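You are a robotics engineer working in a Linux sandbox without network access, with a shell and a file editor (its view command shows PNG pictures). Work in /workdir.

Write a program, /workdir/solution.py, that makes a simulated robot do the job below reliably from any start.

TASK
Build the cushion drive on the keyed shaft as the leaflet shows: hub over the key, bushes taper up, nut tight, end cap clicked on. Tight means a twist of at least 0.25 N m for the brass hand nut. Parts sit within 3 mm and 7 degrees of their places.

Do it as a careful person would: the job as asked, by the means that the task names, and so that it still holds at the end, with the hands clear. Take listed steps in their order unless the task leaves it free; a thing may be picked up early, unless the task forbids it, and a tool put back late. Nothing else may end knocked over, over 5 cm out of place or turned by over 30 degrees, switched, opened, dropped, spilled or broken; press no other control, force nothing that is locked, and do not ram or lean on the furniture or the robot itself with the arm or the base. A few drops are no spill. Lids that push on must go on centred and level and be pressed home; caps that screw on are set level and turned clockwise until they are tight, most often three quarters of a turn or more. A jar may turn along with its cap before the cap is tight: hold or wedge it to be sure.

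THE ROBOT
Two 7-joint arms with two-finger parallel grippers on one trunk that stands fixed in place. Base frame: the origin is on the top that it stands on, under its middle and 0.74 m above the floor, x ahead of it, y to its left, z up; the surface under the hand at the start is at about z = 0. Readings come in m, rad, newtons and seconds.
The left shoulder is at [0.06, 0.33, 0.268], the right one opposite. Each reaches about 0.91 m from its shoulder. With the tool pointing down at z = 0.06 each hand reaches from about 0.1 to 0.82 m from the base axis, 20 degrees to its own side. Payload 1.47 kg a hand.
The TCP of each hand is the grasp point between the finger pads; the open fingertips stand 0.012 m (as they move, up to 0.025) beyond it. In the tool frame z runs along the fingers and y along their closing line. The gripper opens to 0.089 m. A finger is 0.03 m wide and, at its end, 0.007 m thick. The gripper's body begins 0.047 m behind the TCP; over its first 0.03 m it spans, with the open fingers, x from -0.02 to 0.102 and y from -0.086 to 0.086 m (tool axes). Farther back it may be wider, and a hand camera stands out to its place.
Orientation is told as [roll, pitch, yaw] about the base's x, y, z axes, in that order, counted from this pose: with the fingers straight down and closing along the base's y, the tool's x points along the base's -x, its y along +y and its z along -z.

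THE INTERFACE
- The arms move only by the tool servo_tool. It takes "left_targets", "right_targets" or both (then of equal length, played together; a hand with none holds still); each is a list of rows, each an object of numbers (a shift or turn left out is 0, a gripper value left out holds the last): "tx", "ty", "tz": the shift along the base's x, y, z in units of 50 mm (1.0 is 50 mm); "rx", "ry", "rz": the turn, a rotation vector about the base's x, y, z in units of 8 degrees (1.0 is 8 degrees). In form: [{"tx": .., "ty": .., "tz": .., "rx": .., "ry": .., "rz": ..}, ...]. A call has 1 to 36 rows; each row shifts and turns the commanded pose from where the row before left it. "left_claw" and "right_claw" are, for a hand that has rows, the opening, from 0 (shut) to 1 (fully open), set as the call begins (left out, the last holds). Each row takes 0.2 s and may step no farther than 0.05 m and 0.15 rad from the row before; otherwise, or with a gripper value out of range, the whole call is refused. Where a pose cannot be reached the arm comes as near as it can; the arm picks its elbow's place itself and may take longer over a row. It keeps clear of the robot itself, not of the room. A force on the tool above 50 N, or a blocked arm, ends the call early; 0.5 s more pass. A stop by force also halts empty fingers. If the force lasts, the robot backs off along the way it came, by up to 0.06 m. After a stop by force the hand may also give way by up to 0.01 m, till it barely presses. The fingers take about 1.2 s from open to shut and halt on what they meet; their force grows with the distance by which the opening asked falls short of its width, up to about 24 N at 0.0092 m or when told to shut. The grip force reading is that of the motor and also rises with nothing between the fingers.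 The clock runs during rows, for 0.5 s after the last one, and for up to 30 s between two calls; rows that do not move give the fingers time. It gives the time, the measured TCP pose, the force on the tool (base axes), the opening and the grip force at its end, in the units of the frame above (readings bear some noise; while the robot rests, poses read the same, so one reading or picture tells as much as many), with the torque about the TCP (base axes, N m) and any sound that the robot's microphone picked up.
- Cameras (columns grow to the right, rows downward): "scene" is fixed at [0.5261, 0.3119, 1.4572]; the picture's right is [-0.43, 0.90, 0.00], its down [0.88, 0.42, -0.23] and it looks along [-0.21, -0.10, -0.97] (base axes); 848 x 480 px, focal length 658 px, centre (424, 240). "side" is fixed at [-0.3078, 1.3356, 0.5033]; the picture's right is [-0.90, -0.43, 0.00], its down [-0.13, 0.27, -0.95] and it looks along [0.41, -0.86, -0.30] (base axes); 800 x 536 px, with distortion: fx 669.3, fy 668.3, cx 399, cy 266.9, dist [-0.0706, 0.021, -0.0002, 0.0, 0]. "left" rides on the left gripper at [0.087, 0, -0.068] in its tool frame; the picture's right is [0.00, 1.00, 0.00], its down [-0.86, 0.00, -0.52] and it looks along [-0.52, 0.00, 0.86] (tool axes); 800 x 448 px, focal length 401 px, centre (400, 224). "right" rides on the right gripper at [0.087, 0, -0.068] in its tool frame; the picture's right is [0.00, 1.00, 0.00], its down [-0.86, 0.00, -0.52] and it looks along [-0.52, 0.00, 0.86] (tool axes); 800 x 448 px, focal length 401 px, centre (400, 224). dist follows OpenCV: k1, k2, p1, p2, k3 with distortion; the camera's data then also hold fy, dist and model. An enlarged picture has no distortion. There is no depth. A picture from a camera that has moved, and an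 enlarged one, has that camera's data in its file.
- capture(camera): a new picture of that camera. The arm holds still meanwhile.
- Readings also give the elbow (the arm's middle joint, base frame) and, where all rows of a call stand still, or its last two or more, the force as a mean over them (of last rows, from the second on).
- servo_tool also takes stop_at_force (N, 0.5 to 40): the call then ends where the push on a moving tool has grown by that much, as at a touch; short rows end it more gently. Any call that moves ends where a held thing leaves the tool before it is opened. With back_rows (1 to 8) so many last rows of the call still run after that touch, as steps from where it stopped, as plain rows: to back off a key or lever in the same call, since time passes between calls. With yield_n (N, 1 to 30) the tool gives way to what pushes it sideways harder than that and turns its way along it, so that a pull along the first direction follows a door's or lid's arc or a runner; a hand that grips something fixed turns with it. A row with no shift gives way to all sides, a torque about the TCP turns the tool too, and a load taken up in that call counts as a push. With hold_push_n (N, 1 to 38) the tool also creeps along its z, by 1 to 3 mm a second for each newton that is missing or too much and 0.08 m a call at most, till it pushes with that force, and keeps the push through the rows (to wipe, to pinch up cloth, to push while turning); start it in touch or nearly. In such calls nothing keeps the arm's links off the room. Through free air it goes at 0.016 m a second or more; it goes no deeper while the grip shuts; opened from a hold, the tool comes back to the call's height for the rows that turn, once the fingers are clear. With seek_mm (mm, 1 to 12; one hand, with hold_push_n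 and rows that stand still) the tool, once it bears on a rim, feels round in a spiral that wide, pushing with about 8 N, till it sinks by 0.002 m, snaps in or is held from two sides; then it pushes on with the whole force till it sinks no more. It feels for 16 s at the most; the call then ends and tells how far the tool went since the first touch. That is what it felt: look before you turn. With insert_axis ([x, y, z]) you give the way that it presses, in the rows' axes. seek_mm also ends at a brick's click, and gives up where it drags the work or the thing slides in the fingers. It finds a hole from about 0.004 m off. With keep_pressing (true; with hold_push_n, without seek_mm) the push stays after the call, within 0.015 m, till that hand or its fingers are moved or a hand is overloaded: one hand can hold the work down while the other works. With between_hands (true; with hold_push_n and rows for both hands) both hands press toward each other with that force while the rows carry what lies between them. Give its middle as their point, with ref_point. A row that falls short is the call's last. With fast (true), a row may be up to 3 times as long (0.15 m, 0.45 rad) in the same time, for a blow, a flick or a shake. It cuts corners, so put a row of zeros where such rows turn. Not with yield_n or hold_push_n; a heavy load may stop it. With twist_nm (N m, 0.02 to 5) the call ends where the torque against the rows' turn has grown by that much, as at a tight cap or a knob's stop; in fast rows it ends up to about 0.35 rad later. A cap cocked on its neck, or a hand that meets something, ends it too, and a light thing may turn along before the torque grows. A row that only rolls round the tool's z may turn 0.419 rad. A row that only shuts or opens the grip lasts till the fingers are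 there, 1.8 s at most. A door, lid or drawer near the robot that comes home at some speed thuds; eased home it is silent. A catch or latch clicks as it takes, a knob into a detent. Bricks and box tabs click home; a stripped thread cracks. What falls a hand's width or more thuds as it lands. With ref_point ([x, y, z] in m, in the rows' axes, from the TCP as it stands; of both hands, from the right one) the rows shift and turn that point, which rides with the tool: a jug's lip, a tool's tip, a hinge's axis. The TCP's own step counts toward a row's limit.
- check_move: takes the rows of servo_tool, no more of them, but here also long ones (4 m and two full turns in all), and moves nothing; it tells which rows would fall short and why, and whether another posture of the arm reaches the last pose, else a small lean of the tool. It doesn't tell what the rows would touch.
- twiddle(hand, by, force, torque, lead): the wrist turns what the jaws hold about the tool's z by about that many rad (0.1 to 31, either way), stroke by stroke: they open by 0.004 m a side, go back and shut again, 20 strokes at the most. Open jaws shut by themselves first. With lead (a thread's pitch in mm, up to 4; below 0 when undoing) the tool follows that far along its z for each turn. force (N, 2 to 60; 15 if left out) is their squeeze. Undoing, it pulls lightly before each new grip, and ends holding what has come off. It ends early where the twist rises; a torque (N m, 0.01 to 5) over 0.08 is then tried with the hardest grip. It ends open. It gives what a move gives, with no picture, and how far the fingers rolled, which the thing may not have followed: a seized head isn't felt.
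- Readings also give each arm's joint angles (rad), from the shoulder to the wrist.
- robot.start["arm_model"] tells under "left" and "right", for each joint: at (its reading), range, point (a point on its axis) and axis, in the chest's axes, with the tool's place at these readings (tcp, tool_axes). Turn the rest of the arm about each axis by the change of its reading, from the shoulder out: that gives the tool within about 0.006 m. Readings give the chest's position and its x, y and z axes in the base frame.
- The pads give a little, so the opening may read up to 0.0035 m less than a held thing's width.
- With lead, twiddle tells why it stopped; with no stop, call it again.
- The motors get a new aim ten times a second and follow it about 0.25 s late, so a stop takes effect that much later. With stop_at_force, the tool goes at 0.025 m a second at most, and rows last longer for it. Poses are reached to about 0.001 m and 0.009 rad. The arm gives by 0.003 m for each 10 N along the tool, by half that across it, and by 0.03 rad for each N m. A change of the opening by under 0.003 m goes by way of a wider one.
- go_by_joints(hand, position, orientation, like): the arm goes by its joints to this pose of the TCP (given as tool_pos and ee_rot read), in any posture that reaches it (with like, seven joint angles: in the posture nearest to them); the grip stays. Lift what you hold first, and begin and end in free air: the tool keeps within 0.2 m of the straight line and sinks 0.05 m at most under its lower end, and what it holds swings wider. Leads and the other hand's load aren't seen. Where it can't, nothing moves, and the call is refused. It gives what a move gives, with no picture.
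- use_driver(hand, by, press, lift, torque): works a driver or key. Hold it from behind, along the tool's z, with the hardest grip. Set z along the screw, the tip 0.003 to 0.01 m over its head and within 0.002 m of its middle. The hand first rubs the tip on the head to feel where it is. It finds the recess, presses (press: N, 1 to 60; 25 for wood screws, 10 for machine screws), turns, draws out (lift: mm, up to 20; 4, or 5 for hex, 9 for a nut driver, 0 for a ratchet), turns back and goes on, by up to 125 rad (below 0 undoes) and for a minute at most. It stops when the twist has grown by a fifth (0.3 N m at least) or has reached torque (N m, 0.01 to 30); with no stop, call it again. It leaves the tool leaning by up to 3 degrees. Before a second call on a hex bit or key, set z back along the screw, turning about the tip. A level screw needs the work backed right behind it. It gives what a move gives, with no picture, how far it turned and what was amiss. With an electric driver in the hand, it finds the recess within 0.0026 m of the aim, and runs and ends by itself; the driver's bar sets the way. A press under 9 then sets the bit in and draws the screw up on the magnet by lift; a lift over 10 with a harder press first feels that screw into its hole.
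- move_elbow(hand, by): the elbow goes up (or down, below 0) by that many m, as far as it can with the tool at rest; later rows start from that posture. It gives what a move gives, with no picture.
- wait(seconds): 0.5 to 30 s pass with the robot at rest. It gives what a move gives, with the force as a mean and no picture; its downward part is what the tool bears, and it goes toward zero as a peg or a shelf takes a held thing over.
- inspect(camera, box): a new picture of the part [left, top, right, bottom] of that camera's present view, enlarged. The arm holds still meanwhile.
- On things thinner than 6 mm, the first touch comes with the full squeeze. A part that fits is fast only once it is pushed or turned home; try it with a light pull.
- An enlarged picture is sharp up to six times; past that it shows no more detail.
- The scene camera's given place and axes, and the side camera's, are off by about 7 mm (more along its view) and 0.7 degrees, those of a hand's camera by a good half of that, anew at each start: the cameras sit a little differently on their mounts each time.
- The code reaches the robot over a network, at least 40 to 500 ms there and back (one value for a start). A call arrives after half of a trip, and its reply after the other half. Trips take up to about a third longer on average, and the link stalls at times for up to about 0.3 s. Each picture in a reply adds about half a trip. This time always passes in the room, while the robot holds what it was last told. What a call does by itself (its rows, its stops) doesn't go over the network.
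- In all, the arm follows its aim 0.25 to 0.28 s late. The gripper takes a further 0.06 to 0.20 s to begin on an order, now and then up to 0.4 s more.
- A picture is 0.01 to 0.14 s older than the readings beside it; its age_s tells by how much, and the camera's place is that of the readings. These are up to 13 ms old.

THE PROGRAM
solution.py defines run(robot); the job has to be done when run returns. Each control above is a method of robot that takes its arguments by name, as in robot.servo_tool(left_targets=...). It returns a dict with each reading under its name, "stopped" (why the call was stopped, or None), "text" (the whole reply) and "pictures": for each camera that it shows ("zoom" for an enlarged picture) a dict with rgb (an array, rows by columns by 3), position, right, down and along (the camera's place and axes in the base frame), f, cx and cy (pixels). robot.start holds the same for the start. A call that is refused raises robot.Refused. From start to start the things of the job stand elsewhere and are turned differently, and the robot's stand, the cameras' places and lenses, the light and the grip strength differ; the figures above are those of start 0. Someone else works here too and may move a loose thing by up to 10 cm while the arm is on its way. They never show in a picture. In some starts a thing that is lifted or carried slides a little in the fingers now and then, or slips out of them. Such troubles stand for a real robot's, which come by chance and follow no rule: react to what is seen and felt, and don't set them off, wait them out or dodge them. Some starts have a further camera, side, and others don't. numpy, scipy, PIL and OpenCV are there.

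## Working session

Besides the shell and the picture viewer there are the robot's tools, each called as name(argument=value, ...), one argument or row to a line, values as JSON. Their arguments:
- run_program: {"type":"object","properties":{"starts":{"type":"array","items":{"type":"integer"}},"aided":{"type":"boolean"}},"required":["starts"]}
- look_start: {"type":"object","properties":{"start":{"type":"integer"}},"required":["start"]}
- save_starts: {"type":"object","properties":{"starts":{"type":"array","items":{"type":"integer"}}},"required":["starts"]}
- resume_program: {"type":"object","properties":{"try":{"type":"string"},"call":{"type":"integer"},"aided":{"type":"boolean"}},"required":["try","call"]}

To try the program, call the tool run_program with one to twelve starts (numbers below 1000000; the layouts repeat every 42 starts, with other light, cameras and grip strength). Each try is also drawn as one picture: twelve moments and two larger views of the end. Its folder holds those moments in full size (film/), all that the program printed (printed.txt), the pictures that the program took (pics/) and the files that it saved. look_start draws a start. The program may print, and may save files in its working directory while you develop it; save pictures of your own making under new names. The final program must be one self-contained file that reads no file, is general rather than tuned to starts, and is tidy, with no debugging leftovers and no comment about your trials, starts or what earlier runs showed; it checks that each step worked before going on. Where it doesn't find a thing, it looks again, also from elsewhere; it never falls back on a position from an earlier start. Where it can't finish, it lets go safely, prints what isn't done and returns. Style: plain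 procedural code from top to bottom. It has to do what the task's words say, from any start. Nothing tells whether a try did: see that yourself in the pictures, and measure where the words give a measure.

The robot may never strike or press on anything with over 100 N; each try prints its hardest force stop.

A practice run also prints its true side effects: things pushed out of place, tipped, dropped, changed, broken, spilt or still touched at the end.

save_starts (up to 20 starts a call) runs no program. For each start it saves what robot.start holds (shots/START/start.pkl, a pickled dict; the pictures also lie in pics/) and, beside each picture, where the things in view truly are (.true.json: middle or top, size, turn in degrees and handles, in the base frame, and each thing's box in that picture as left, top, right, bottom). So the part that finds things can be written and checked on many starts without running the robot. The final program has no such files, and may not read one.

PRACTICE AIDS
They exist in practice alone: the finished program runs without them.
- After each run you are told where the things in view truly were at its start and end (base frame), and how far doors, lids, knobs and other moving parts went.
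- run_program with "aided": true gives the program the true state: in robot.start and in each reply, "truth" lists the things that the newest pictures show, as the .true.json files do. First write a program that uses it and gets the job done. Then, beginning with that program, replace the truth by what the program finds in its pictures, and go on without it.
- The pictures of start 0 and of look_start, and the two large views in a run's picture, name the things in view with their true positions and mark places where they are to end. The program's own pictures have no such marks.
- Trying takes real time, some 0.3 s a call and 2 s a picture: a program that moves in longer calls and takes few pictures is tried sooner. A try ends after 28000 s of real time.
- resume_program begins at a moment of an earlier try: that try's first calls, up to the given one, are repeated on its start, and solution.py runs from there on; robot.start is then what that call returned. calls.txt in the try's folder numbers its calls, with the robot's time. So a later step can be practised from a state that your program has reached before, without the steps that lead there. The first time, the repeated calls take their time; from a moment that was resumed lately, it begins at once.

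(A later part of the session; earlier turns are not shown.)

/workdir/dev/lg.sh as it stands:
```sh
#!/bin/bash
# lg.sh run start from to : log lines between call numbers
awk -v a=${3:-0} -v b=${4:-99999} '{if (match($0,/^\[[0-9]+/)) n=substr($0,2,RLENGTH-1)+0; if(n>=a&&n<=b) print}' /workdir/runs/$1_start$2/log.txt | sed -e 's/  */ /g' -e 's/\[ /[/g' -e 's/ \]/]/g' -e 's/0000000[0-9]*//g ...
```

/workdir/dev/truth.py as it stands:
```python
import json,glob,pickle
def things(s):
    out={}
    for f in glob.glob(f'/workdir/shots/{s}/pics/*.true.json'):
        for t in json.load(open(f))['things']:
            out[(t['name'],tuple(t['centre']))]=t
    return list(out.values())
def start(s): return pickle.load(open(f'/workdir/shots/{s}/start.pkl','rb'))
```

```bash
cd /workdir/dev; cat src/70_handle.py
```

```text
# ---------------------------------------------------------------- handling

def aligned(tool, part, seat):
    """The tool's pose that brings the held part to a seat by the smallest turn."""
    rotation = Rotation.align_vectors(seat["R"][:, 2], part["R"][:, 2])[0].as_matrix()
    if part["kind"] in PERIOD:
        twist = heading(seat["R"][:, 0]) - heading(rotation @ part["R"][:, 0])
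        rotation = turn(UP * wrap(twist, np.radians(PERIOD[part["kind"]]))) @ rotation
    return seat["p"] + rotation @ (tool[0] - part["p"]), rotation @ tool[1]


def holding(hand, part):
    return -0.005 < reading(hand, "width") - grip_width(part) < 0.002


def inspect_part(hand, part):
    """Measure a part from close by, and which way round it is; tells whether it is there."""
    views, kind, blockers = [look(hand)], part["kind"], things_near(all_but(part), part["p"])
    standing, spot, others = abs(part["R"][2, 2]) > 0.999, middle(part) * [1, 1, 0], []
    if not standing:
        views = [search_view(views[0], kind, blockers)]
    seen = polish(views, sweep(views, part, grid(0.003, 0.0005), blockers), ON_BENCH, blockers)
    if standing or kind in SQUAT:
        others.append(fit_standing(views, kind, spot, all_but(part)))
    if kind in SQUAT and seen["merit"] < SQUAT_SURE:
        others.append(fit_fallen(views, kind, spot, all_but(part)))
    if not standing and kind not in EITHER_WAY:
        others.append(polish(views, sweep(views, flipped(part), grid(0.005, 0.0005), blockers), ON_BENCH, blockers))
    seen = max([seen, *others], key=lambda pose: pose["merit"] + 0.04 * (pose is seen))
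    if seen["merit"] > 0.3:
        part.update(face_the_key(views, seen) if kind == "hub" else seen)
    return seen["merit"] > 0.3


def choose_plan(part, banned, aside=False):
    """A plan straight to the drive, or else to a place on the bench where the part is easier to take."""
    part["endwise"], tilts = False, resting_tilts(part["kind"])
    plan = None if aside else plan_onward(part, banned)
    for stages, tilt in enumerate(tilts, 1):
        if aside:
            plan = plan or plan_transfer(part, resting_places(part, tilt), banned)
        else:
            plan = plan or plan_by_bench(part, stages, banned)
    if plan is None and abs(tilt_of(part) - tilts[1]) < 0.2:
        part["endwise"] = True
        plan = plan_transfer(part, resting_places(part, tilts[1]), banned)
    return plan


def in_the_way(part, banned):
    """A loose neighbour without which the part could be taken."""
    things = STATE["things"]
    loose = [thing for thing in things_near(all_but(part), part["p"], 0.2)
             if thing["kind"] in COUNT and not thing.get("seated")]
    for other in sorted(loose, key=lambda thing: np.linalg.norm(thing["p"] - part["p"])):
        STATE["things"] = all_but(other)
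        plan, STATE["things"] = choose_plan(part, banned), things
        if plan:
            return other
    return None


def draw_out(part):
    """Where the fingers can't get round a part, draw it toward open room under the shut fingertips."""
    hand, others, ways = nearer_hand(part["p"]), all_but(part), 0.035 * level(np.radians(YAWS))
    way = ways[np.mean([np.min([distance_to(thing, middle(part) + ways * share) for thing in others], axis=0)
                        for share in (0.5, 1)], axis=0).argmax()]
    skin = EDGES[part["kind"]][:, :3] @ part["R"].T + part["p"]
    tops = skin[skin[:, 2] > skin[:, 2].max() - 0.0007]
    tops = np.vstack([tops.mean(0), tops[::1 + len(tops) // 12]])
    places = np.repeat(tops + UP * tip_reach(0), len(YAWS), 0)
    axes = np.tile(YAW_TURNS @ DOWN, (len(tops), 1, 1))
    gaps = np.min([clearance(hand_points(0), places + way * share, axes, others) for share in (0, 0.5, 1)], axis=0)
    costs = abs(axes[:, :, 1] @ unit(way)) + np.linalg.norm(places - places[0], axis=1) / 0.02
    costs = rate_reach(hand, places, axes, np.where(gaps > 0.001, costs, np.inf), ())[0]
    place, axes = places[costs.argmin()], axes[costs.argmin()]
    if np.isfinite(costs.min()) and travel(hand, raised((place, axes), 0.07), 0):
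        ease_to(hand, raised((place, axes), 0.004), 0.001)
        move(hand, [raised(STATE["aim"][hand], -0.007)], stop_at_force=3)
        if STATE["reading"]["stopped"]:
            move(hand, [(STATE["aim"][hand][0] + way, axes)], speed=0.02, hold_push_n=4)
        move(hand, [raised(STATE["aim"][hand], 0.07)], speed=0.1)


def approach(part, aside):
    """Plan, go over the part and measure it, till the plan stands; None where there is none for now."""
    banned = []
    for _ in range(10):
        plan = choose_plan(part, banned, aside)
        if plan is None:
            other = not aside and in_the_way(part, banned)
            if other:
                return transfer(other, aside=True)
            if misses(part):
                draw_out(part)
            return lose(part)
        hand, pick, before = plan["hand"], plan["pick"], dict(part)
        if travel(hand, backed(pick, 0.07), plan["opening"]):
            if not inspect_part(hand, part) and not misses(part):
                return lose(part)
            plan["pick"] = aligned(pick, before, part)
            if np.linalg.norm(plan["pick"][0] - pick[0]) > 0.004 or np.sum(plan["pick"][1] * pick[1]) < 2.99:
                continue
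            if within_reach(hand, plan["pick"]):
                return plan
        banned.append((hand, pick))
    return None


def grasp(plan, part):
    """Close the fingers on a part and lift it; tells whether they hold it."""
    hand, pick = plan["hand"], plan["pick"]
    move(hand, [backed(pick, 0.02)], speed=0.1)
    if ease_to(hand, pick, 0.001) or np.linalg.norm(reading(hand, "tool_pos") - pick[0]) < 0.004:
        set_fingers(hand, 0)
        if holding(hand, part):
            place, axes = tool_pose(hand)
            across = axes[:, 1]
            if not part["endwise"]:
                part["R"] = turn(np.cross(across, part["R"][:, 2]) * (across @ part["R"][:, 2])) @ part["R"]
            part["p"] = part["p"] + across * ((place - middle(part)) @ across)
            STATE["held"][hand] = part
            rises = [seat["p"][2] + hover_over(seat) - part["p"][2] for seat in plan["seats"]
                     if np.linalg.norm((seat["p"] - part["p"])[:2]) < 0.008]
            lifted = raised(pick, max([0.012 * (plan["opening"] < OPEN), *rises]))
            move(hand, [lifted, backed(lifted, 0.04)], speed=0.1)
            # A part that leant on something may swing in the fingers as it comes free.
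            if min(abs(tilt_of(part) - tilt) for tilt in resting_tilts(part["kind"])) > 0.2:
                measure_held(look(hand), part)
            return True
    set_fingers(hand, plan["opening"])
    move(hand, [backed(pick, 0.07)], speed=0.1)
    return False


def carry(hand, part, goal):
    """Carry the held part low and slowly to a pose of the tool; tells whether it got there."""
    (place, axes), things = tool_pose(hand), all_but(part)
    skin = (EDGES[part["kind"]][::3, :3] @ part["R"].T + part["p"] - place) @ axes
    points = np.vstack([hand_points(grip_width(part)), skin])
    lowest = max(0.04 - (points @ axes.T)[:, 2].min(), wrist_height(axes), wrist_height(goal[1]))
    heights = np.arange(lowest, 0.36, 0.03)
    rising = [raised((place, axes), least=height) for height in heights]
    headroom = np.minimum.accumulate(clearance(points, *map(np.array, zip(*rising)), things))
    way = find_way(hand, goal, heights[headroom > min(headroom[0], 0) - 0.002], points, things, 0.015, detours=True)
    return bool(way) and move(hand, lowered([(place, axes), *way, goal], points, things, 0.018)[1:], speed=0.15)


def measure_held(view, part):
    """Measure how a part lies in the fingers; tells whether it lies about as it was taken."""
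    axes, before, blockers = view["tool"][1], dict(part), known("shaft")
    still = refine([view], part, np.array([0.001, 0.0003, 0, 0, 0, 0.02]), blockers, axes, (4, 3, 2, 1.5, 1))
    merits = [max(merit([view], still, blockers), 0.15)]
    # Seen end-on, a part shows neither its tilt nor its depth in the fingers.
    sideways = abs(unit(camera_of(view)[0] - middle(part)) @ part["R"][:, 2]) < 0.92
    pivot = part["p"] + part["R"][:, 2] * np.mean(FACE[part["kind"]][1:]) * MM
    slid = [{**part, "p": pivot + rotation @ (part["p"] - pivot), "R": rotation @ part["R"]}
            for rotation in turn(grid(0.52 * sideways if merits[0] > 0.18 else 1.5, 0.087, [axes[:, 1]]))]
    slid += [] if part["kind"] in EITHER_WAY else [flipped(part)]
    slid = [sweep([view], pose, grid(0.009, 0.00075, axes.T[::2][:1 + sideways]), blockers) for pose in slid]
    play = np.array([0.002, 0.0003, 0.002 * sideways, 0.003, 0.05 * sideways, 0.02])
    slid = [refine([view], pose, play, blockers, axes)
            for pose in sorted(slid, key=lambda pose: -np.nansum(match([view], pose, blockers)))[:3]]
    # The farther a part would have had to slide and turn, the better the picture has to bear that out.
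    merits += [merit([view], pose, blockers) - 0.05 - 8 * np.linalg.norm(middle(pose) - middle(part))
               - 0.2 * np.linalg.norm(np.cross(pose["R"][:, 2], part["R"][:, 2])) for pose in slid]
    part.update([still, *slid][np.argmax(merits)], merit=max(merits))
    return np.linalg.norm(part["p"] - before["p"]) < 0.004 and part["R"][:, 2] @ before["R"][:, 2] > 0.997


def follow_hub(views):
    """The hub has some play on the key: turn it, with its pins and bushes, as the pictures show."""
    group = [part for kind in ("hub", "pin", "bush") for part in known(kind, True)]
    centre, turns = group[0]["p"], turn(grid(0.12, 0.005, [UP]))
    total = np.zeros(len(turns))
    for view in views:
        for part in group:
            points, _, normals = visible_edges(view, part, things_near(all_but(part), centre, 0.1))
            if len(points):
                total += edge_strength(view, project(view, centre + (points - centre) @ turns.transpose(0, 2, 1)),
                                       normals).sum(1)
    rotation = turns[total.argmax()]
    for part in group:
        part.update(p=centre + rotation @ (part["p"] - centre), R=rotation @ part["R"])


def measure_seat(view, held, seat):
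    """Measure the hub under a pin, or the pin under a bush, once more; gives the seat anew."""
    if not seat.get("seated") or held["kind"] not in ("pin", "bush"):
        return seat
    follow_hub([view])
    under = min(known("hub" if held["kind"] == "pin" else "pin", True),
                key=lambda thing: np.linalg.norm(thing["p"] - seat["p"]))
    play = np.array([0.0002, 0.0002, 0, 0, 0, 0.03] if held["kind"] == "pin" else [0.0005, 0.0005, 0, 0, 0, 0])
    under.update(refine([view], under, play, things_near(all_but(under), held["p"]), widths=(3, 2, 1.5, 1)))
    return min(seats_for(held["kind"]), key=lambda other: np.linalg.norm(other["p"] - seat["p"]))


def entry_over(seat):
    """How far over its seat a part first has to fit."""
    return ENTRY[seat["kind"]] - seat["p"][2] if seat.get("seated") else 0.008


def hover_over(seat):
    """How far over its seat a part is carried."""
    on_shaft = seat.get("seated") and COUNT[seat["kind"]] == 1
    return HEIGHT["shaft"] + 0.012 - seat["p"][2] if on_shaft else entry_over(seat) + 0.018


def lower(hand, part, height, force=8):
    """Lower the held part straight down till its foot is at a height or it bears."""
    move(hand, [raised(STATE["aim"][hand], height - part["p"][2])], stop_at_force=force)


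def insert(hand, part, seat):
    """Lower the held part onto its seat, feeling for the way in where it bears; tells whether it is down."""
    place, axes = tool_pose(hand)
    ready = raised(aligned((place, axes), part, seat), entry_over(seat) + 0.0035)
    if hover_over(seat) > entry_over(seat) + 0.025:
        move(hand, [raised(ready, hover_over(seat) - entry_over(seat) - 0.01)], speed=0.05)
    ease_to(hand, ready, 0.0004, (part["p"] - place) @ axes)
    if not holding(hand, part) or part["p"][2] > seat["p"][2] + entry_over(seat) + 0.006:
        return False
    lower(hand, part, seat["p"][2] - 0.003)
    for spiral in (2, 4) if seat.get("seated") else ():
        if holding(hand, part) and part["p"][2] > seat["p"][2] + 0.003:
            move(hand, [STATE["aim"][hand]], hold_push_n=10, seek_mm=spiral, insert_axis=[0, 0, -1])
    off = part["p"] - seat["p"]
    return holding(hand, part) and off[2] < 0.003 and np.linalg.norm(off[:2]) < 0.006


def centre_on_key(hand, pulley, seat):
    """Turn the held pulley, and the hub with it, to the middle of the key's play; gives the seat anew."""
    seat = {**seat, "R": turn(UP * heading(known("shaft")[0]["R"][:, 0]))}
    move(hand, [aligned(STATE["aim"][hand], pulley, {**seat, "p": pulley["p"]})])
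    return seat


def release(hand):
    """Open the fingers as far as there is room, and draw them off upward."""
    part, (place, axes) = STATE["held"].pop(hand), tool_pose(hand)
    widths = grip_width(part) + np.array([0.006, 0.010, 0.014, 0.020])
    gaps = np.hstack([clearance(finger_points(width), place[None], axes[None], all_but(part)) for width in widths])
    move(hand, [(place, axes)], width=widths[gaps >= min(gaps[0] - 0.001, 0.005)][-1])
    move(hand, [raised(STATE["aim"][hand], 0.075)], speed=0.1)


def deliver(hand, part, seats):
    """Bring the held part to one of the seats and leave it there; tells whether that worked."""
    banned = []
    for _ in range(5):
        choice = holding(hand, part) and plan_put(hand, part, seats, banned)
        if not choice:
            break
        seat, put = choice
        if not carry(hand, part, raised(put, hover_over(seat))):
            banned.append((hand, put))
            continue
        view = look(hand)
        if not measure_held(view, part):
            continue
        seat = measure_seat(view, part, seat)
        if insert(hand, part, seat):
            if part["kind"] == "pulley" and seat.get("seated"):
                seat = centre_on_key(hand, part, seat)
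            release(hand)
            part.update(landed(seat), merit=0.4)
            return True
        if holding(hand, part):
            move(hand, [raised(put, hover_over(seat))], speed=0.05)
    return False


def put_down(hand, part):
    """Free the hand of a part that can't be fitted now; tells whether it was set down at a known place."""
    if any(deliver(hand, part, resting_places(part, tilt)) for tilt in resting_tilts(part["kind"])):
        return True
    if holding(hand, part):
        lower(hand, part, 0.0, force=5)
    release(hand)
    return False


def check_seated(hand, part):
    """Look whether a part sits home; one that is caught higher up counts as loose, one that is gone is sought."""
    views = [look(hand)]
    if part["kind"] in ("pin", "bush"):
        follow_hub(views)
    seen = fit_on_seat(views, part, all_but(part))
    if seen["merit"] < 0.25 or not seen["seated"]:
        seen = fit_on_seat(views + look_at(hand, middle(part), CLOSE_BY), part, all_but(part))
    part.update(seen)
    if seen["merit"] < 0.2:
        lose(part)


def transfer(part, aside=False):
    """Make one attempt to bring a part to the drive, or to set it aside."""
    part["attempts"] = part.get("attempts", 0) + 1
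    plan = approach(part, aside)
    if plan is None:
        return
    hand = plan["hand"]
    if not grasp(plan, part):
        lose(part)
    elif deliver(hand, part, plan["seats"]):
        if part.get("seated"):
            check_seated(hand, part)
    elif not put_down(hand, part):
        lose(part)


# ---------------------------------------------------------------- the job

TIGHT, PITCH = 0.3, 1.5
# The height of the nut's foot when it is screwed down on the spacer.
NUT_DOWN = 0.099


def drive_hand():
    return nearer_hand(known("shaft")[0]["p"])


def next_part(kind):
    """The loose part to take next: awkward ones first, while there is room on the hub, then the nearest."""
    busy = "right" if STATE["parked"]["left"] else "left"
    return min(known(kind, False), key=lambda part: (
        (part.get("attempts", 0) + misses(part)) // 2, tilt_of(part) < 0.1 and part["p"][2] < 0.02,
        np.linalg.norm(part["p"] - SHOULDER[nearer_hand(part["p"])]) > 0.17,
        np.linalg.norm(part["p"] - SHOULDER[busy])))


def fit_all(kind):
    """Bring all parts of a kind to their seats."""
    STATE["step"], searches = kind, 0
    for _ in range(2 * COUNT[kind] + 8):
        if known(kind, False):
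            transfer(next_part(kind))
        elif len(known(kind)) < COUNT[kind] and searches < 3:
            searches += 1
            find_again(kind, known("shaft")[0]["p"] + level(2.1 * searches) * 0.12)
    if len(known(kind, True)) < COUNT[kind]:
        raise RuntimeError(f"a {kind} could not be {'fitted' if known(kind, False) else 'found'}")


def measure_bushes():
    """Measure all bushes anew, so that the pulley's holes meet them; any that isn't home is fitted again."""
    views = look_at(drive_hand(), known("shaft")[0]["p"] + UP * 0.05, CLOSE_BY)
    follow_hub(views)
    for bush in known("bush", True):
        seen = fit_on_seat(views, bush, all_but(bush))
        if seen["merit"] > 0.25:
            bush.update(seen)
    fit_all("bush")


def over_shaft(hand, height, width):
    """The tool upright on the shaft's axis, its fingertips at a height."""
    place = known("shaft")[0]["p"] + UP * (height + tip_reach(width))
    return place, tool_axes(heading(place - SHOULDER[hand]))


def measure_height(hand, part):
    """Look from over the shaft how high a part sits on it."""
    if not travel(hand, over_shaft(hand, 0.16, 0.054), 0.054):
        raise RuntimeError("the shaft is out of reach")
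    views = [look(hand)]
    part["p"] = known("shaft")[0]["p"] + UP * part["p"][2]
    part["p"] = sweep(views, part, grid(0.012, 0.0002, [UP]))["p"]
    return part["p"][2]


def try_twist(hand):
    """Grip the nut and turn on in small steps; gives the twist that it bears with the hand at rest."""
    set_fingers(hand, 0)
    for _ in range(20):
        place, axes = STATE["aim"][hand]
        move(hand, [(place, turn(-UP * 0.008) @ axes)])
        twist = abs(reading(hand, "moment")[2])
        if twist > TIGHT:
            break
    set_fingers(hand, 0.054)
    return twist


def tighten_nut():
    """Screw the nut down till it is on the spacer and the wrist measures the twist."""
    hand, nut = drive_hand(), known("nut")[0]
    for _ in range(6):
        pose = over_shaft(hand, measure_height(hand, nut) + 0.005, grip_width(nut))
        if ease_to(hand, pose, 0.0006):
            stopped = call("twiddle", hand=hand, by=22, torque=TIGHT + 0.05, lead=PITCH)["stopped"]
            settle(hand, pose, exact=False)
            twist = try_twist(hand) if stopped else 0.0
            if twist > TIGHT and measure_height(hand, nut) < NUT_DOWN + 0.003:
                return twist
    raise RuntimeError("the nut did not come tight")


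def press_cap():
    """Press on the cap with the shut fingers, unless it has snapped on already."""
    hand, cap = drive_hand(), known("cap")[0]
    for force in (10, 20, 30):
        if not STATE["snapped"]:
            top = measure_height(hand, cap) + HEIGHT["cap"]
            set_fingers(hand, 0)
            move(hand, [over_shaft(hand, top - 0.015, 0)], stop_at_force=force)
            move(hand, [raised(STATE["aim"][hand], 0.03)], speed=0.05)
    if not STATE["snapped"]:
        raise RuntimeError("the cap was not heard to click")


def let_go():
    """Set down what is still held, and take both hands away."""
    for hand, part in list(STATE["held"].items()):
        put_down(hand, part)
    for hand in SHOULDER:
        if not STATE["parked"][hand] and not park(hand):
            move(hand, [raised(STATE["aim"][hand], least=0.3)])


def begin(robot):
    STATE.update(robot=robot, reading=robot.start, held={}, holds={}, misses=[], surveys=[], snapped=False,
                 step=None, parked={"left": False, "right": False}, barred={"left": [], "right": []})
    STATE["aim"] = {hand: tool_pose(hand) for hand in SHOULDER}
    STATE["things"] = [make_thing("stand", foot) for foot in SHOULDER.values()]
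    STATE["things"] += [make_thing("post", [0, 0, 0]), make_thing("pole", [-0.012, 0, 0.11], turn([0, -0.22, 0]))]


def run(robot):
    begin(robot)
    left_to_do = list(SEAT)
    try:
        study_bench()
        for kind in SEAT:
            if kind == "pulley":
                measure_bushes()
            fit_all(kind)
            if kind == "nut":
                print(f"The nut is tight: {tighten_nut():.2f} N m.")
            if kind == "cap":
                press_cap()
            left_to_do.remove(kind)
        print("The drive is built.")
    except Exception as trouble:
        print(f"Not done: {', '.join(left_to_do)}; {trouble}.")
    let_go()
```

```bash
cd /workdir/dev; W=260 ./lg.sh 034 178 132 140; echo ....; W=260 ./lg.sh 034 178 420 428; cat hooks.py | head -80
```

```text
[132 279] look right
[132 279] <check_seated 0.2s> True pin [330.2 -137.4 28.3] tilt 0.0 hd 48 yaw -1.1 m 0.54 None
[132 279] CHECKPOINT pin
[132 279] <choose_plan 1.0s> pin left cost 1.31 open 0.026 lean 10 pick [-0.0777 0.0581 0.0447] to drive
[133 283] move right [0.328 -0.139 0.21] ok err [-2.3 -2.3 -1.] [-1. 2. 13.] F [-0.9 0.1 0.5] w 0.032 
[134 287] gbj right [0.06 -0.77 0.42] ok err [0.7 0.5 -0.1] [-3. 2. 2.] F [-1.1 0.3 0.1] w 0.032 
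[135 289] move right [0.06 -0.77 0.42] ok err [-0.8 -0.7 0.3] [0. -2. 2.] F [0.4 -0.1 -0.3] w 0.0885 {'width': 0.089} 
[137 300] servo_tool stopped: stopped in row 7 (left hand): the arm was blocked (forearm on something outside) [('the left forearm leant on something, up to 114 N', '')]
[137 300] move left [-0.078 0.07 0.21] SHORT err [184.6 121.2 136.8] [55. 249. 1779.] F [-0.1 -0.6 0.1] w 0.0886 
[137 300] <choose_plan 0.4s> pin left cost 1.28 open 0.026 lean 10 pick [-0.0777 0.0581 0.0447] to drive
[137 300] <choose_plan 2.4s> pin left cost 2.14 open 0.026 lean 30 pick [-0.0843 0.0642 0.0417] to drive
[137 300] <choose_plan 2.8s> pin left cost 2.18 open 0.026 lean 20 pick [-0.0871 0.0684 0.0406] to drive
[137 300] <choose_plan 4.2s> pin left cost 2.47 open 0.026 lean 30 pick [-0.0782 0.0662 0.0417] to drive
[137 300] <choose_plan 3.4s> pin left cost 2.51 open 0.026 lean 30 pick [-0.0782 0.0662 0.0417] to drive
[137 300] <choose_plan 3.2s> pin left cost 2.63 open 0.026 lean 40 pick [-0.0894 0.0644 0.0392] to drive
[138 323] move left [-0.123 0.094 0.21] ok err [-0.7 0.2 1.4] [4. -1. 6.] F [-0.5 0. -0.3] w 0.0886 
[139 324] move left [-0.123 0.094 0.093] ok err [-2.2 -0.1 2.] [1. -1. 1.] F [0.7 -0.1 -1.1] w 0.0255 {'width': 0.026} 
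....
[420 844] gbj left [-0.021 0.147 0.29] ok err [-0.2 0.3 -0.4] [1. 2. 2.] F [0.6 0. -0.3] w 0.0612 
[421 845] move left [-0.021 0.147 0.221] ok err [0.3 -0.1 0.9] [3. 1. -0.] F [-0.4 -0.9 -0.4] w 0.0888 {'width': 0.089} 
[423 846] look left
[424 850] go_by_joints stopped: stopped (left hand): the arm was blocked (forearm on something outside) [('the left forearm leant on something, up to 119 N', '')]
[424 850] gbj left [-0.034 0.163 0.241] SHORT err [1.5 -0.6 -2.6] [15. -10. 58.] F [0.1 -0.1 1.2] w 0.0888 
[424 850] <find_again 0.5s> ['sleeve [-32.2 152.1 0.] tilt 0.0 hd -111 yaw 0.0 m 0.74']
[424 850] CHECKPOINT sleeve
[424 850] <choose_plan 2.2s> sleeve left cost 1.58 open 0.056 lean 10 pick [-0.035 0.149 0.0503] to drive
[425 854] gbj left [-0.043 0.14 0.21] ok err [-0.2 -0.1 -0.6] [2. 0. -2.] F [0.9 -0.2 -0.8] w 0.0888 
[426 856] move left [-0.043 0.14 0.119] ok err [1.5 0.4 1.2] [4. -1. 0.] F [0.3 -0.2 -0.6] w 0.0557 {'width': 0.056} 
[428 857] look left
[428 857] <inspect_part 0.4s> True sleeve [-32.2 152.2 -0.] tilt 0.0 hd -120 yaw 0.0 m 0.54 moved [-0. 0.1 -0.] None


# ---- dev hooks
import pickle as _pk, time as _tm
np.set_printoptions(precision=4, suppress=True, linewidth=170)
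_call, _look, _move, _gbj = call, look, move, go_by_joints
DEV = {"n": 0, "log": None, "t0": _tm.time()}
def log(*a):
    if DEV["log"] is None: DEV["log"] = open("log.txt", "w")
    print(f"[{DEV['n']} {STATE['reading']['clock']:.0f}]", *a, file=DEV["log"], flush=True)
def snapshot():
    return {k: STATE[k] for k in STATE if k not in ("robot", "holds", "views", "reading")}
def call(name, **a):
    DEV["n"] += 1
    try: r = _call(name, **a)
    except STATE["robot"].Refused as e:
        DEV["n"] -= 1; log("REFUSED", name, e); raise
    DEV["reply"] = r
    if r.get("truth"): DEV["truth"] = r["truth"]
    if name == "check_move":
        if "every" not in r["text"]: log(r["text"])
        return r
    if name not in ("servo_tool", "go_by_joints", "capture", "inspect", "wait"): log(name, a, r["text"].split("clock")[0][-600:], r.get("stopped"))
    odd = [(k, v) for k, v in r.items() if k not in STATE["robot"].start and k not in ("pictures", "text", "truth", "stopped") and "joints allow" not in k and "mean" not in k and "age" not in k and k not in ("taken", "stops so far") and "hardest" not in k]
    if odd or r.get("stopped"): log("   ", name, "stopped:", (r.get("stopped") or "").split("; the commanded")[0], [o for o in odd if not o[0].startswith("stopped")])
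    return r
def look(hand):
    v = _look(hand)
    p = dict(DEV["reply"]["pictures"][hand]); p["rgb"] = cv2.imencode(".png", p["rgb"])[1]
    _pk.dump((p, hand, v["tool"], v["width"], snapshot(), DEV["reply"].get("truth")), open(f"v{DEV['n']:04d}.pkl", "wb"))
    log("look", hand)
    return v
def _report(what, hand, goal, ok, extra=""):
    p, R = tool_pose(hand)
    log(what, hand, goal[0].round(3), "ok" if ok else "SHORT", "err", ((p - goal[0]) * 1000).round(1), (turn_between(goal[1], R) * 1000).round(), "F", reading(hand, "force"), "w", reading(hand, "width"), extra, ("Mz %.2f" % reading(hand, "moment")[2]) if STATE["step"] == "nut" else "")
def move(hand, poses, *a, **k):
    ok = _move(hand, poses, *a, **k); _report("move", hand, poses[-1], ok, k or ""); return ok
def go_by_joints(hand, way):
    ok = _gbj(hand, way); _report("gbj", hand, way[-1], ok); return ok
def show(t):
    return t and f"{t['kind']} {(t['p']*1000).round(1)} tilt {np.degrees(np.arccos(np.clip(t['R'][2,2],-1,1))):.1f} hd {np.degrees(heading(t['R'][:,2])):.0f} yaw {np.degrees(heading(t['R'][:,0])):.1f} m {t.get('merit',0):.2f}"
def true_near(part):
    NAME = {'small steel hub':'hub','drive pin':'pin','red rubber bush':'bush','bronze bearing sleeve':'sleeve','blue pulley':'pulley','thick steel washer':'washer'}
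    c = [x for x in DEV.get("truth", []) if NAME.get(x["name"], x["name"].split()[-1]) == part["kind"]]
    x = min(c, key=lambda x: np.linalg.norm(x["centre"] - middle(part)), default=None)
    return x and f"| true off {((x['centre'] - middle(part)) * 1000).round(1)} tilt {x['tilt']} yaw {x['yaw']}"
def spy(name, after):
    f = globals()[name]
    def g(*a, **k):
        t0 = _tm.time(); pre = [dict(x) if isinstance(x, dict) else x for x in a]; t0 = _tm.process_time()
        r = f(*a, **k); log(f"<{name} {_tm.process_time() - t0:.1f}s>", after(r, a, pre)); return r
    globals()[name] = g
def _held(r, a, pre):
    R = a[0]["tool"][1]
    return f"{r} shift(tool) {((middle(a[1]) - middle(pre[1])) @ R * 1000).round(2)} turn {np.degrees(turn_between(pre[1]['R'], a[1]['R']) @ R).round(1)} {show(a[1])} {true_near(a[1])}"
_lean = lambda pose: round(np.degrees(np.arccos(-pose[1][2,2].clip(-1,1))))
spy("choose_plan", lambda r, a, pre: r and f"{a[0]['kind']} {r['hand']} cost {r['cost']:.2f} open {r['opening']:.3f} lean {_lean(r['pick'])} pick {r['pick'][0]} to {'drive' if r['seats'][0].get('seated') else show(r['seats'][0])}")
spy("plan_put", lambda r, a, pre: r and f"lean {_lean(r[1])} seat {r[0]['p']}")
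spy("find_again", lambda r, a, pre: [show(t) for t in known(a[0], False)])
spy("check_seated", lambda r, a, pre: f"{any(t is a[1] for t in STATE['things']) and a[1]['seated']} {show(a[1])} {true_near(a[1])}")
spy("inspect_part", lambda r, a, pre: f"{r} {show(a[1])} moved {((a[1]['p'] - pre[1]['p']) * 1000).round(1)} {true_near(a[1])}")
spy("measure_held", _held)
spy("measure_seat", lambda r, a, pre: f"moved {((r['p'] - a[2]['p']) * 1000).round(2)}")
spy("insert", lambda r, a, pre: f"{r} off seat {((a[1]['p'] - a[2]['p']) * 1000).round(1)}")
spy("study_bench", lambda r, a, pre: "\n   ".join([str(STATE["mount"])] + [show(t) for t in STATE["things"][4:]]))
def checkpoint(tag=""):
    log("CHECKPOINT", tag); _pk.dump(snapshot(), open(f"s{DEV['n']:04d}.pkl", "wb"))
def restore(robot, blob, n):
    import base64, zlib
    st = _pk.loads(zlib.decompress(base64.b64decode(blob)))
    r = robot.wait(seconds=0.5)
    model = robot.start.get("arm_model") or st.get("arm_model")
    robot.start.update({k: v for k, v in r.items() if k != "pictures"}, arm_model=model)
    st.pop("arm_model", None)
    begin(robot); STATE.update(st); DEV["n"] = n + 1
spy("sightings_on_things", lambda r, a, pre: [show(t) + str(t.get("seated")) for t in r])
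spy("measure_height", lambda r, a, pre: f"{a[1]['kind']} {r * 1000:.1f}")
spy("measure_bushes", lambda r, a, pre: f"yaw {np.degrees(heading(seats_for('pulley')[0]['R'][:, 0])):.1f} m {[round(b['merit'], 2) for b in known('bush')]}")
spy("tighten_nut", lambda r, a, pre: r)
_transfer = transfer
```

View /workdir/runs/034_start178/film.png

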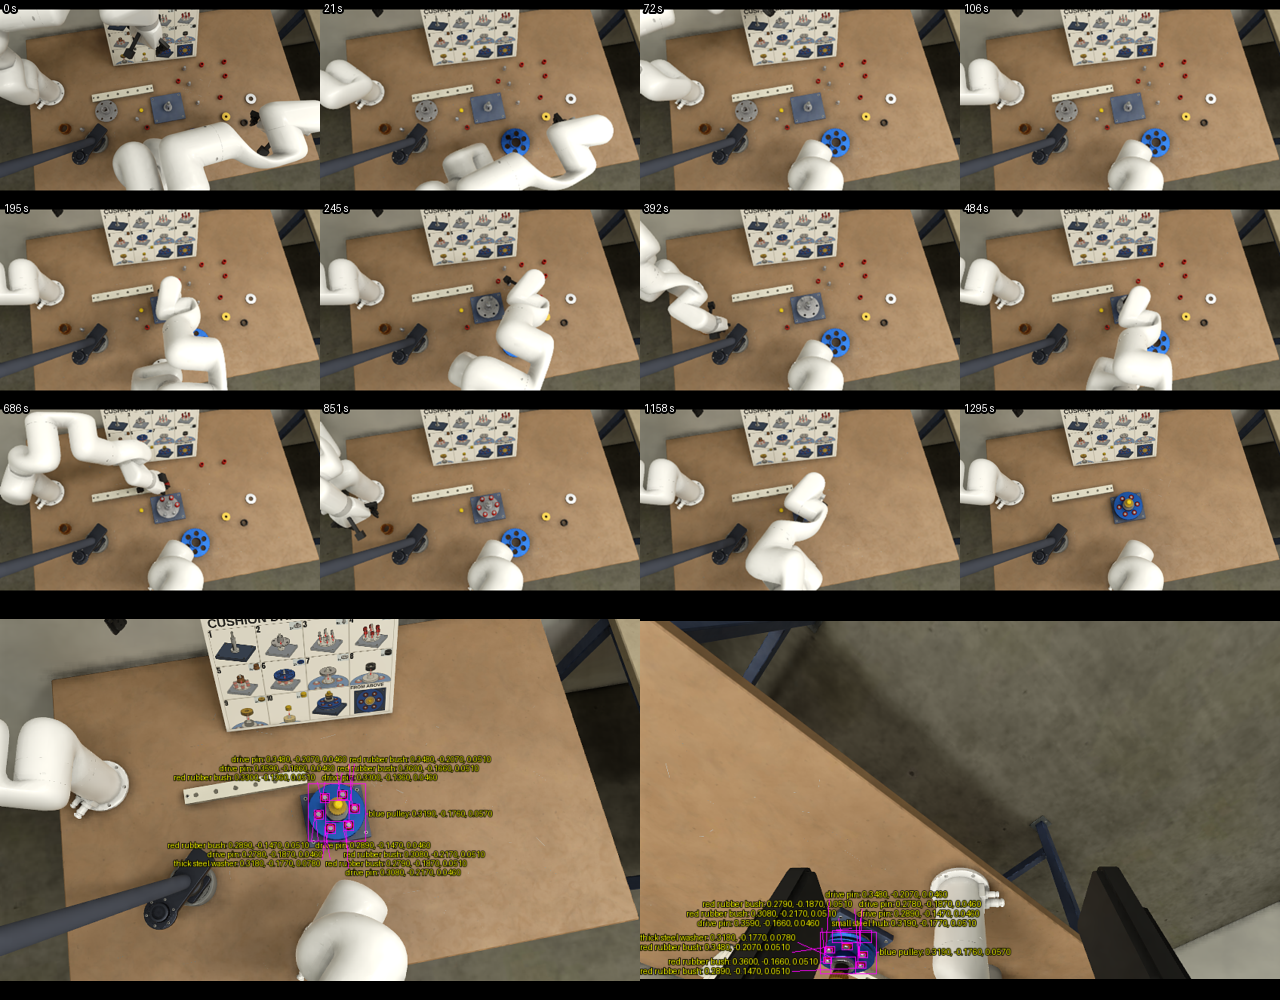

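```bash
cd /workdir; sed -n '133,140p;420,426p' runs/034_start178/calls.txt | cut -c1-600; cat dev/tstate.py; cat dev/fake.py; cat dev/tall.py
```

```text
133 282.6 s servo_tool
134 286.6 s go_by_joints
135 288.8 s servo_tool
136 296.7 s servo_tool
137 299.8 s servo_tool
138 322.8 s servo_tool
139 324.1 s servo_tool
140 325.3 s wait
420 843.8 s go_by_joints
421 845.0 s servo_tool
422 846.2 s wait
423 846.4 s capture
424 850.4 s go_by_joints
425 854.5 s go_by_joints
426 855.9 s servo_tool
from dv import *
import truth,types
def state(run,start,n):
    d=truth.start(int(start)%42); begin(types.SimpleNamespace(start=d))
    import os
    f=f'/workdir/runs/{run}_start{start}/s{int(n):04d}.pkl'
    st=pickle.load(open(f,'rb')) if os.path.exists(f) else pickle.load(open(f[:-9]+'v'+f[-8:],'rb'))[4]
    STATE.update(st); fix_wall()
def fix_wall():
    if known('shaft') and not known('wall'): note_wall(known('shaft')[0])
def plan_map(things,path='t.png',extra=()):
    im=np.full((700,1200,3),255,np.uint8)
    P=lambda p:(int(600-p[1]*800),int(650-p[0]*800))
    for t in list(things)+list(extra):
        pts=(EDGES[t['kind']][:,:3]@t['R'].T+t['p'])
        for p in pts: cv2.circle(im,P(p),1,(0,0,255) if any(t is e for e in extra) else (0,0,0))
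    cv2.imwrite(path,im)
"""kinematic stand-in: runs transfer() offline"""
from tstate import *
import sol
LOG={}
def set_reading(hand,pose,j,width=None):
    before=tool_pose(hand); r=dict(STATE['reading'])
    r[hand+'_tool_pos']=pose[0]; r[hand+'_ee_rot']=Rotation.from_matrix(pose[1]@AT_ZERO).as_euler('xyz'); r[hand+'_joint angles']=j
    if width is not None: r[hand+'_width']=width
    STATE['reading']=r; STATE['aim'][hand]=pose
    if hand in STATE['held']: p=STATE['held'][hand]; p.update(carried(p,before,pose))
def fmove(hand,poses,speed=.2,width=None,**o):
    if width is not None:
        set_reading(hand,tool_pose(hand),reading(hand,'joint angles'),width if width>0 else grip_width(LOG['part']))
    for goal in poses:
        p,R=tool_pose(hand); spin=turn_between(R,goal[1]); n=int(max(np.linalg.norm(goal[0]-p)/.02,np.linalg.norm(spin)/.14))+1
        for f in np.arange(1,n+1)/n:
            pose=(p+(goal[0]-p)*f,turn(spin*f)@R)
            j,room=inverse(hand,pose[0][None],pose[1][None],reading(hand,'joint angles'))
            if room[0]<0: LOG['ik']=LOG.get('ik',0)+1
            set_reading(hand,pose,j[0])
            part=STATE['held'].get(hand); pts=hand_points(reading(hand,'width'))
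            others=[t for t in STATE['things'] if t is not LOG['part']]
            if part and speed==.15:
                pts=np.vstack([pts,(EDGES[part['kind']][::3,:3]@part['R'].T+part['p']-pose[0])@pose[1]])
                LOG['len']=LOG.get('len',0)+np.linalg.norm(goal[0]-p)/n
                if np.linalg.norm((middle(part)-known('shaft')[0]['p'])[:2])<.038: LOG['over']=LOG.get('over',0)+np.linalg.norm((goal[0]-p)[:2])/n
            g=clearance(pts,pose[0][None],pose[1][None],others)[0]
            if g<LOG.get('gap',(1,))[0]:
                w=pts@pose[1].T+pose[0]; LOG['gap']=(round(g,4),min(others,key=lambda t:distance_to(t,w).min())['kind'],speed)
            LOG.setdefault('path',[]).append(pose[0])
            P=forward(hand,j)[2][0]; L=np.vstack([np.linspace(P[3],P[4],10),np.linspace(P[5],P[6],6)[:4]])
            a=min([L[:,2].min()]+[distance_to(t,L).min() for t in others if t['kind'] not in('stand','post','pole')])
            LOG['arm']=min(LOG.get('arm',1),float(a))
    return True
def fgbj(hand,pose):
    if isinstance(pose,list): pose=pose[-1]
    set_reading(hand,pose,inverse(hand,pose[0][None],pose[1][None])[0][0]); return True
def finsert(hand,part,seat):
    fmove(hand,[aligned(tool_pose(hand),part,seat)],.01); return True
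_tr=sol.transfer
def ftransfer(part,aside=False):
    old=LOG.get('part'); LOG['part']=part; LOG['n']=LOG.get('n',0)+1; r=_tr(part,aside); LOG['part']=old; return r
_fw=sol.find_way
def ffw(*a,**k):
    t=time.process_time(); r=_fw(*a,**k); LOG['tway']=max(LOG.get('tway',0),round(time.process_time()-t,1))
    if r is None and k['detours']: LOG['noway']=LOG.get('noway',0)+1
    return r
def flose(part): LOG['lost']=True
for k,v in dict(move=fmove,go_by_joints=fgbj,within_reach=lambda *a:True,inspect_part=lambda *a:True,look=lambda *a:None,measure_held=lambda *a:True,
    measure_seat=lambda v,h,s:s,insert=finsert,check_seated=lambda *a:None,transfer=ftransfer,find_way=ffw,lose=flose).items(): setattr(sol,k,v)
def load_state(run,s,n):
    state(run,s,n); STATE['holds']=HOLDS
    STATE['reading']=dict(STATE['reading'])
    for hand in SHOULDER:
        b=OUTWARD[hand]*np.pi/2; fgbj(hand,(SHOULDER[hand]+level(b)*.44+UP*.42,tool_axes(b))); STATE['parked'][hand]=True
    LOG.clear()
HOLDS={}
def go(part,tries=4):
    t=time.process_time()
    for _ in range(tries):
        n=LOG.get('moves',0); before=[t['p'].copy() for t in STATE['things']]
        sol.transfer(part)
        if part.get('seated') or all(np.allclose(a,t['p']) for a,t in zip(before,STATE['things'])): break
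    return f"{'ok ' if part.get('seated') else 'FAIL'} t {time.process_time()-t:.0f} "+' '.join(f'{k} {round(v,3) if isinstance(v,float) else v}' for k,v in LOG.items() if k not in('part','path')).replace('np.float64','')
def checkpoints(runs=('017','018','019','020','021')):
    out={}
    for r in runs:
        for d in glob.glob(f'/workdir/runs/{r}_start*'):
            s=d.split('start')[1]; L=[(int(l[1:].split()[0]),l.split()[-1]) for l in open(d+'/log.txt') if 'CHECKPOINT' in l] if glob.glob(d+'/log.txt') else []
            if len(L)>len(out.get(int(s)%42,(0,0,[]))[2]): out[int(s)%42]=(r,s,L)
    return out
if __name__=='__main__':
    for run,s,n in (('021','44',85),('021','63',79)):
        load_state(run,s,n); print(s,go(known('hub')[0]))
    print({k:(v[0],v[1],len(v[2])) for k,v in checkpoints().items()})
from fake import *
C=checkpoints(('013','014','015','016','017','018','019','020','021','027','028'))
for lay in map(int,sys.argv[1:]):
    if lay not in C: print(lay,'none'); continue
    run,s,L=C[lay]; load_state(run,s,L[0][0]); out=[]
    for kind in SEAT:
        for _ in range(COUNT[kind]):
            if not known(kind,False): continue
            part=sol.next_part(kind); p0=show(part); LOG.clear(); r=go(part)
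            if 'FAIL' in r or LOG['gap'][0]<.0005 or LOG.get('noway') or LOG['n']>1 or LOG.get('arm',1)<.06: print('   ',lay,p0[:45],r,flush=True)
            if not part.get('seated'): part.update(seats_for(kind)[0])
    print(lay,run,s,'done',flush=True)
```

```bash
cd /workdir/dev; W=240 ./lg.sh 034 206 400 470 | cut -c1-240
```

```text
[400 662] gbj left [0.432 0.216 0.221] ok err [0.2 -0.2 0.] [0. -4. 3.] F [-0.4 0.1 0.1] w 0.0883 
[402 664] look left
[402 664] <sightings_on_things 6.4s> []
[402 664] <find_again 7.7s> ['bush [440.3 235.2 -0.] tilt 0.0 hd 90 yaw -0.0 m 0.78']
[402 664] CHECKPOINT bush
[402 664] <choose_plan 0.1s> bush left cost 0.88 open 0.036 lean 0 pick [0.4403 0.2352 0.0295] to drive
[403 674] gbj left [0.44 0.235 0.21] ok err [0.9 -0.2 -0.5] [-2. 2. -4.] F [0.1 0. 0.9] w 0.0883 
[404 676] move left [0.44 0.235 0.099] ok err [-0.8 -1.5 0.4] [-2. -2. 6.] F [0. 0.5 0.7] w 0.0362 {'width': 0.036} 
[406 677] look left
[406 677] <inspect_part 0.2s> True bush [440.1 235. -0.] tilt 0.0 hd -14 yaw -0.0 m 0.66 moved [-0.2 -0.2 -0.] None
[408 679] move left [0.44 0.235 0.049] ok err [-0.9 -0.4 -1.2] [-2. -0. 6.] F [0.8 0.4 -0.2] w 0.0362 {'speed': 0.1} 
[409 681] servo_tool stopped: stopped in row 1 (left hand): the force on the tool changed by as much as was asked []
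[409 681] move left [0.44 0.235 0.029] SHORT err [0.2 -0.7 10.1] [-2. -2. 6.] F [-0.3 -1. 1.4] w 0.0362 {'saf': 7} 
[410 682] move left [0.44 0.234 0.04] ok err [0. 0. 0.] [0. -2. -0.] F [-0.5 0.7 0.1] w 0.0362 {'width': 0.036} 
[411 683] move left [0.44 0.235 0.099] ok err [-1.7 0.3 1.] [4. -2. -4.] F [-1.1 0.1 -0.6] w 0.0362 {'speed': 0.1} 
[412 684] move left [0.438 0.235 0.21] ok err [-1.7 2.4 0.6] [0. -2. 0.] F [0.5 -0.6 0.] w 0.0362 
[413 687] gbj left [0.442 0.255 0.221] ok err [0.7 0.1 -0.2] [0. 0. 0.] F [0.3 -1.5 -0.6] w 0.0362 
[414 688] move left [0.442 0.255 0.221] ok err [-1.1 0.1 0.5] [-0. -2. -1.] F [0.7 0.1 0.3] w 0.0886 {'width': 0.089} 
[416 690] look left
[417 692] gbj left [0.429 0.238 0.241] ok err [0.5 -0.3 -0.5] [-2. 1. 2.] F [0.6 -0.4 0.4] w 0.0886 
[419 694] look left
[420 697] gbj left [0.432 0.217 0.221] ok err [0.6 0. -0.2] [-0. -5. 2.] F [0.2 -0.3 0.2] w 0.0886 
[422 698] look left
[422 698] <sightings_on_things 6.6s> []
[423 711] gbj left [0.314 0.066 0.221] ok err [0.6 0.6 0.1] [0. 0. -5.] F [0.1 0.3 0.1] w 0.0886 
[425 712] look left
[426 715] gbj left [0.294 0.059 0.241] ok err [-0.1 0.1 0.1] [-1. -1. 1.] F [-0.4 0.5 0.5] w 0.0886 
[428 716] look left
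[429 719] gbj left [0.284 0.04 0.221] ok err [0.2 -0.9 0.2] [3. -1. -1.] F [-1.2 -0.3 -1.3] w 0.0886 
[431 720] look left
[431 720] <sightings_on_things 11.2s> []
[431 720] <find_again 20.9s> ['bush [440.5 235.1 -0.] tilt 0.0 hd 76 yaw -0.0 m 0.78']
[431 720] CHECKPOINT bush
[431 720] <choose_plan 0.1s> bush left cost 0.87 open 0.036 lean 0 pick [0.4405 0.2351 0.0295] to drive
[432 736] gbj left [0.44 0.235 0.21] ok err [-0.2 0.1 -0.1] [-5. 2. 2.] F [1.5 1. -0.6] w 0.0886 
[433 738] move left [0.44 0.235 0.099] ok err [0.6 1. -0.6] [6. -4. 0.] F [-0.8 0.2 0.] w 0.0357 {'width': 0.036} 
[435 740] look left
[435 740] <inspect_part 0.2s> True bush [440.4 234.8 -0.] tilt 0.0 hd 35 yaw -0.0 m 0.68 moved [-0. -0.4 -0.] None
[437 741] move left [0.44 0.235 0.049] ok err [-0.3 0.7 0.1] [6. -4. 0.] F [0.3 0.2 -1.2] w 0.0357 {'speed': 0.1} 
[438 743] servo_tool stopped: stopped in row 1 (left hand): the force on the tool changed by as much as was asked []
[438 743] move left [0.44 0.235 0.029] SHORT err [0.5 -0.1 10.1] [6. -2. 0.] F [-0.7 0.6 2.] w 0.0357 {'saf': 7} 
[439 744] move left [0.441 0.235 0.04] ok err [0. 0. 0.] [0. -2. -0.] F [-0.5 -0.4 1.1] w 0.0357 {'width': 0.036} 
[440 745] move left [0.44 0.235 0.099] ok err [0.6 -0.1 0.1] [-2. -2. 0.] F [0.6 -0.6 -0.6] w 0.0357 {'speed': 0.1} 
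[441 746] move left [0.441 0.235 0.21] ok err [0.3 -0.2 -0.5] [0. -1. 0.] F [0.3 -0.3 0.] w 0.0357 
[442 749] gbj left [0.442 0.255 0.221] ok err [-0.1 0.1 0.3] [-2. -3. 5.] F [-0.8 0.3 0.4] w 0.0357 
[443 750] move left [0.442 0.255 0.221] ok err [0.3 -0.2 0.1] [3. 2. -4.] F [0.7 0.4 0.6] w 0.089 {'width': 0.089} 
[445 752] look left
[446 755] gbj left [0.43 0.237 0.241] ok err [0.3 -0.1 -0.4] [1. 0. -1.] F [0.7 -0.6 0.] w 0.089 
[448 756] look left
[449 759] gbj left [0.432 0.216 0.221] ok err [0.6 -0.4 -0.3] [0. 0. -1.] F [0.3 -0.3 0.9] w 0.089 
[451 760] look left
[451 760] <sightings_on_things 6.6s> []
[452 773] gbj left [0.314 0.066 0.221] ok err [-0. 0.1 -0.5] [1. 2. -3.] F [0. -0.3 0.2] w 0.089 
[454 774] look left
[455 777] gbj left [0.294 0.059 0.241] ok err [-0.2 -0.2 0.3] [1. -3. -3.] F [0.8 0.3 -0.3] w 0.089 
[457 778] look left
[458 781] gbj left [0.284 0.04 0.221] ok err [0.2 -0.2 -0.3] [-2. -1. -0.] F [0.7 -0.5 -0.1] w 0.089 
[460 782] look left
[460 782] <sightings_on_things 10.9s> []
[461 799] gbj left [-0.062 0.632 0.298] ok err [-0.2 -0.4 -0.4] [-4. 0. 4.] F [-0.3 0.5 0.] w 0.089 
[463 800] look left
[464 802] gbj left [0.232 0.736 0.306] ok err [0.8 -0. 0.2] [-1. 3. -1.] F [0. -0.8 -0.5] w 0.089 
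[466 804] look left
[467 805] gbj left [0.278 0.526 0.302] ok err [0.2 -0.1 0.2] [8. -5. 2.] F [-0.2 -0.6 -0.1] w 0.089 
[469 806] look left
[470 808] gbj left [0.458 0.579 0.322] ok err [1.1 -0.4 -0.5] [-4. 6. 0.] F [-0.1 -0.6 -0.6] w 0.089 
```

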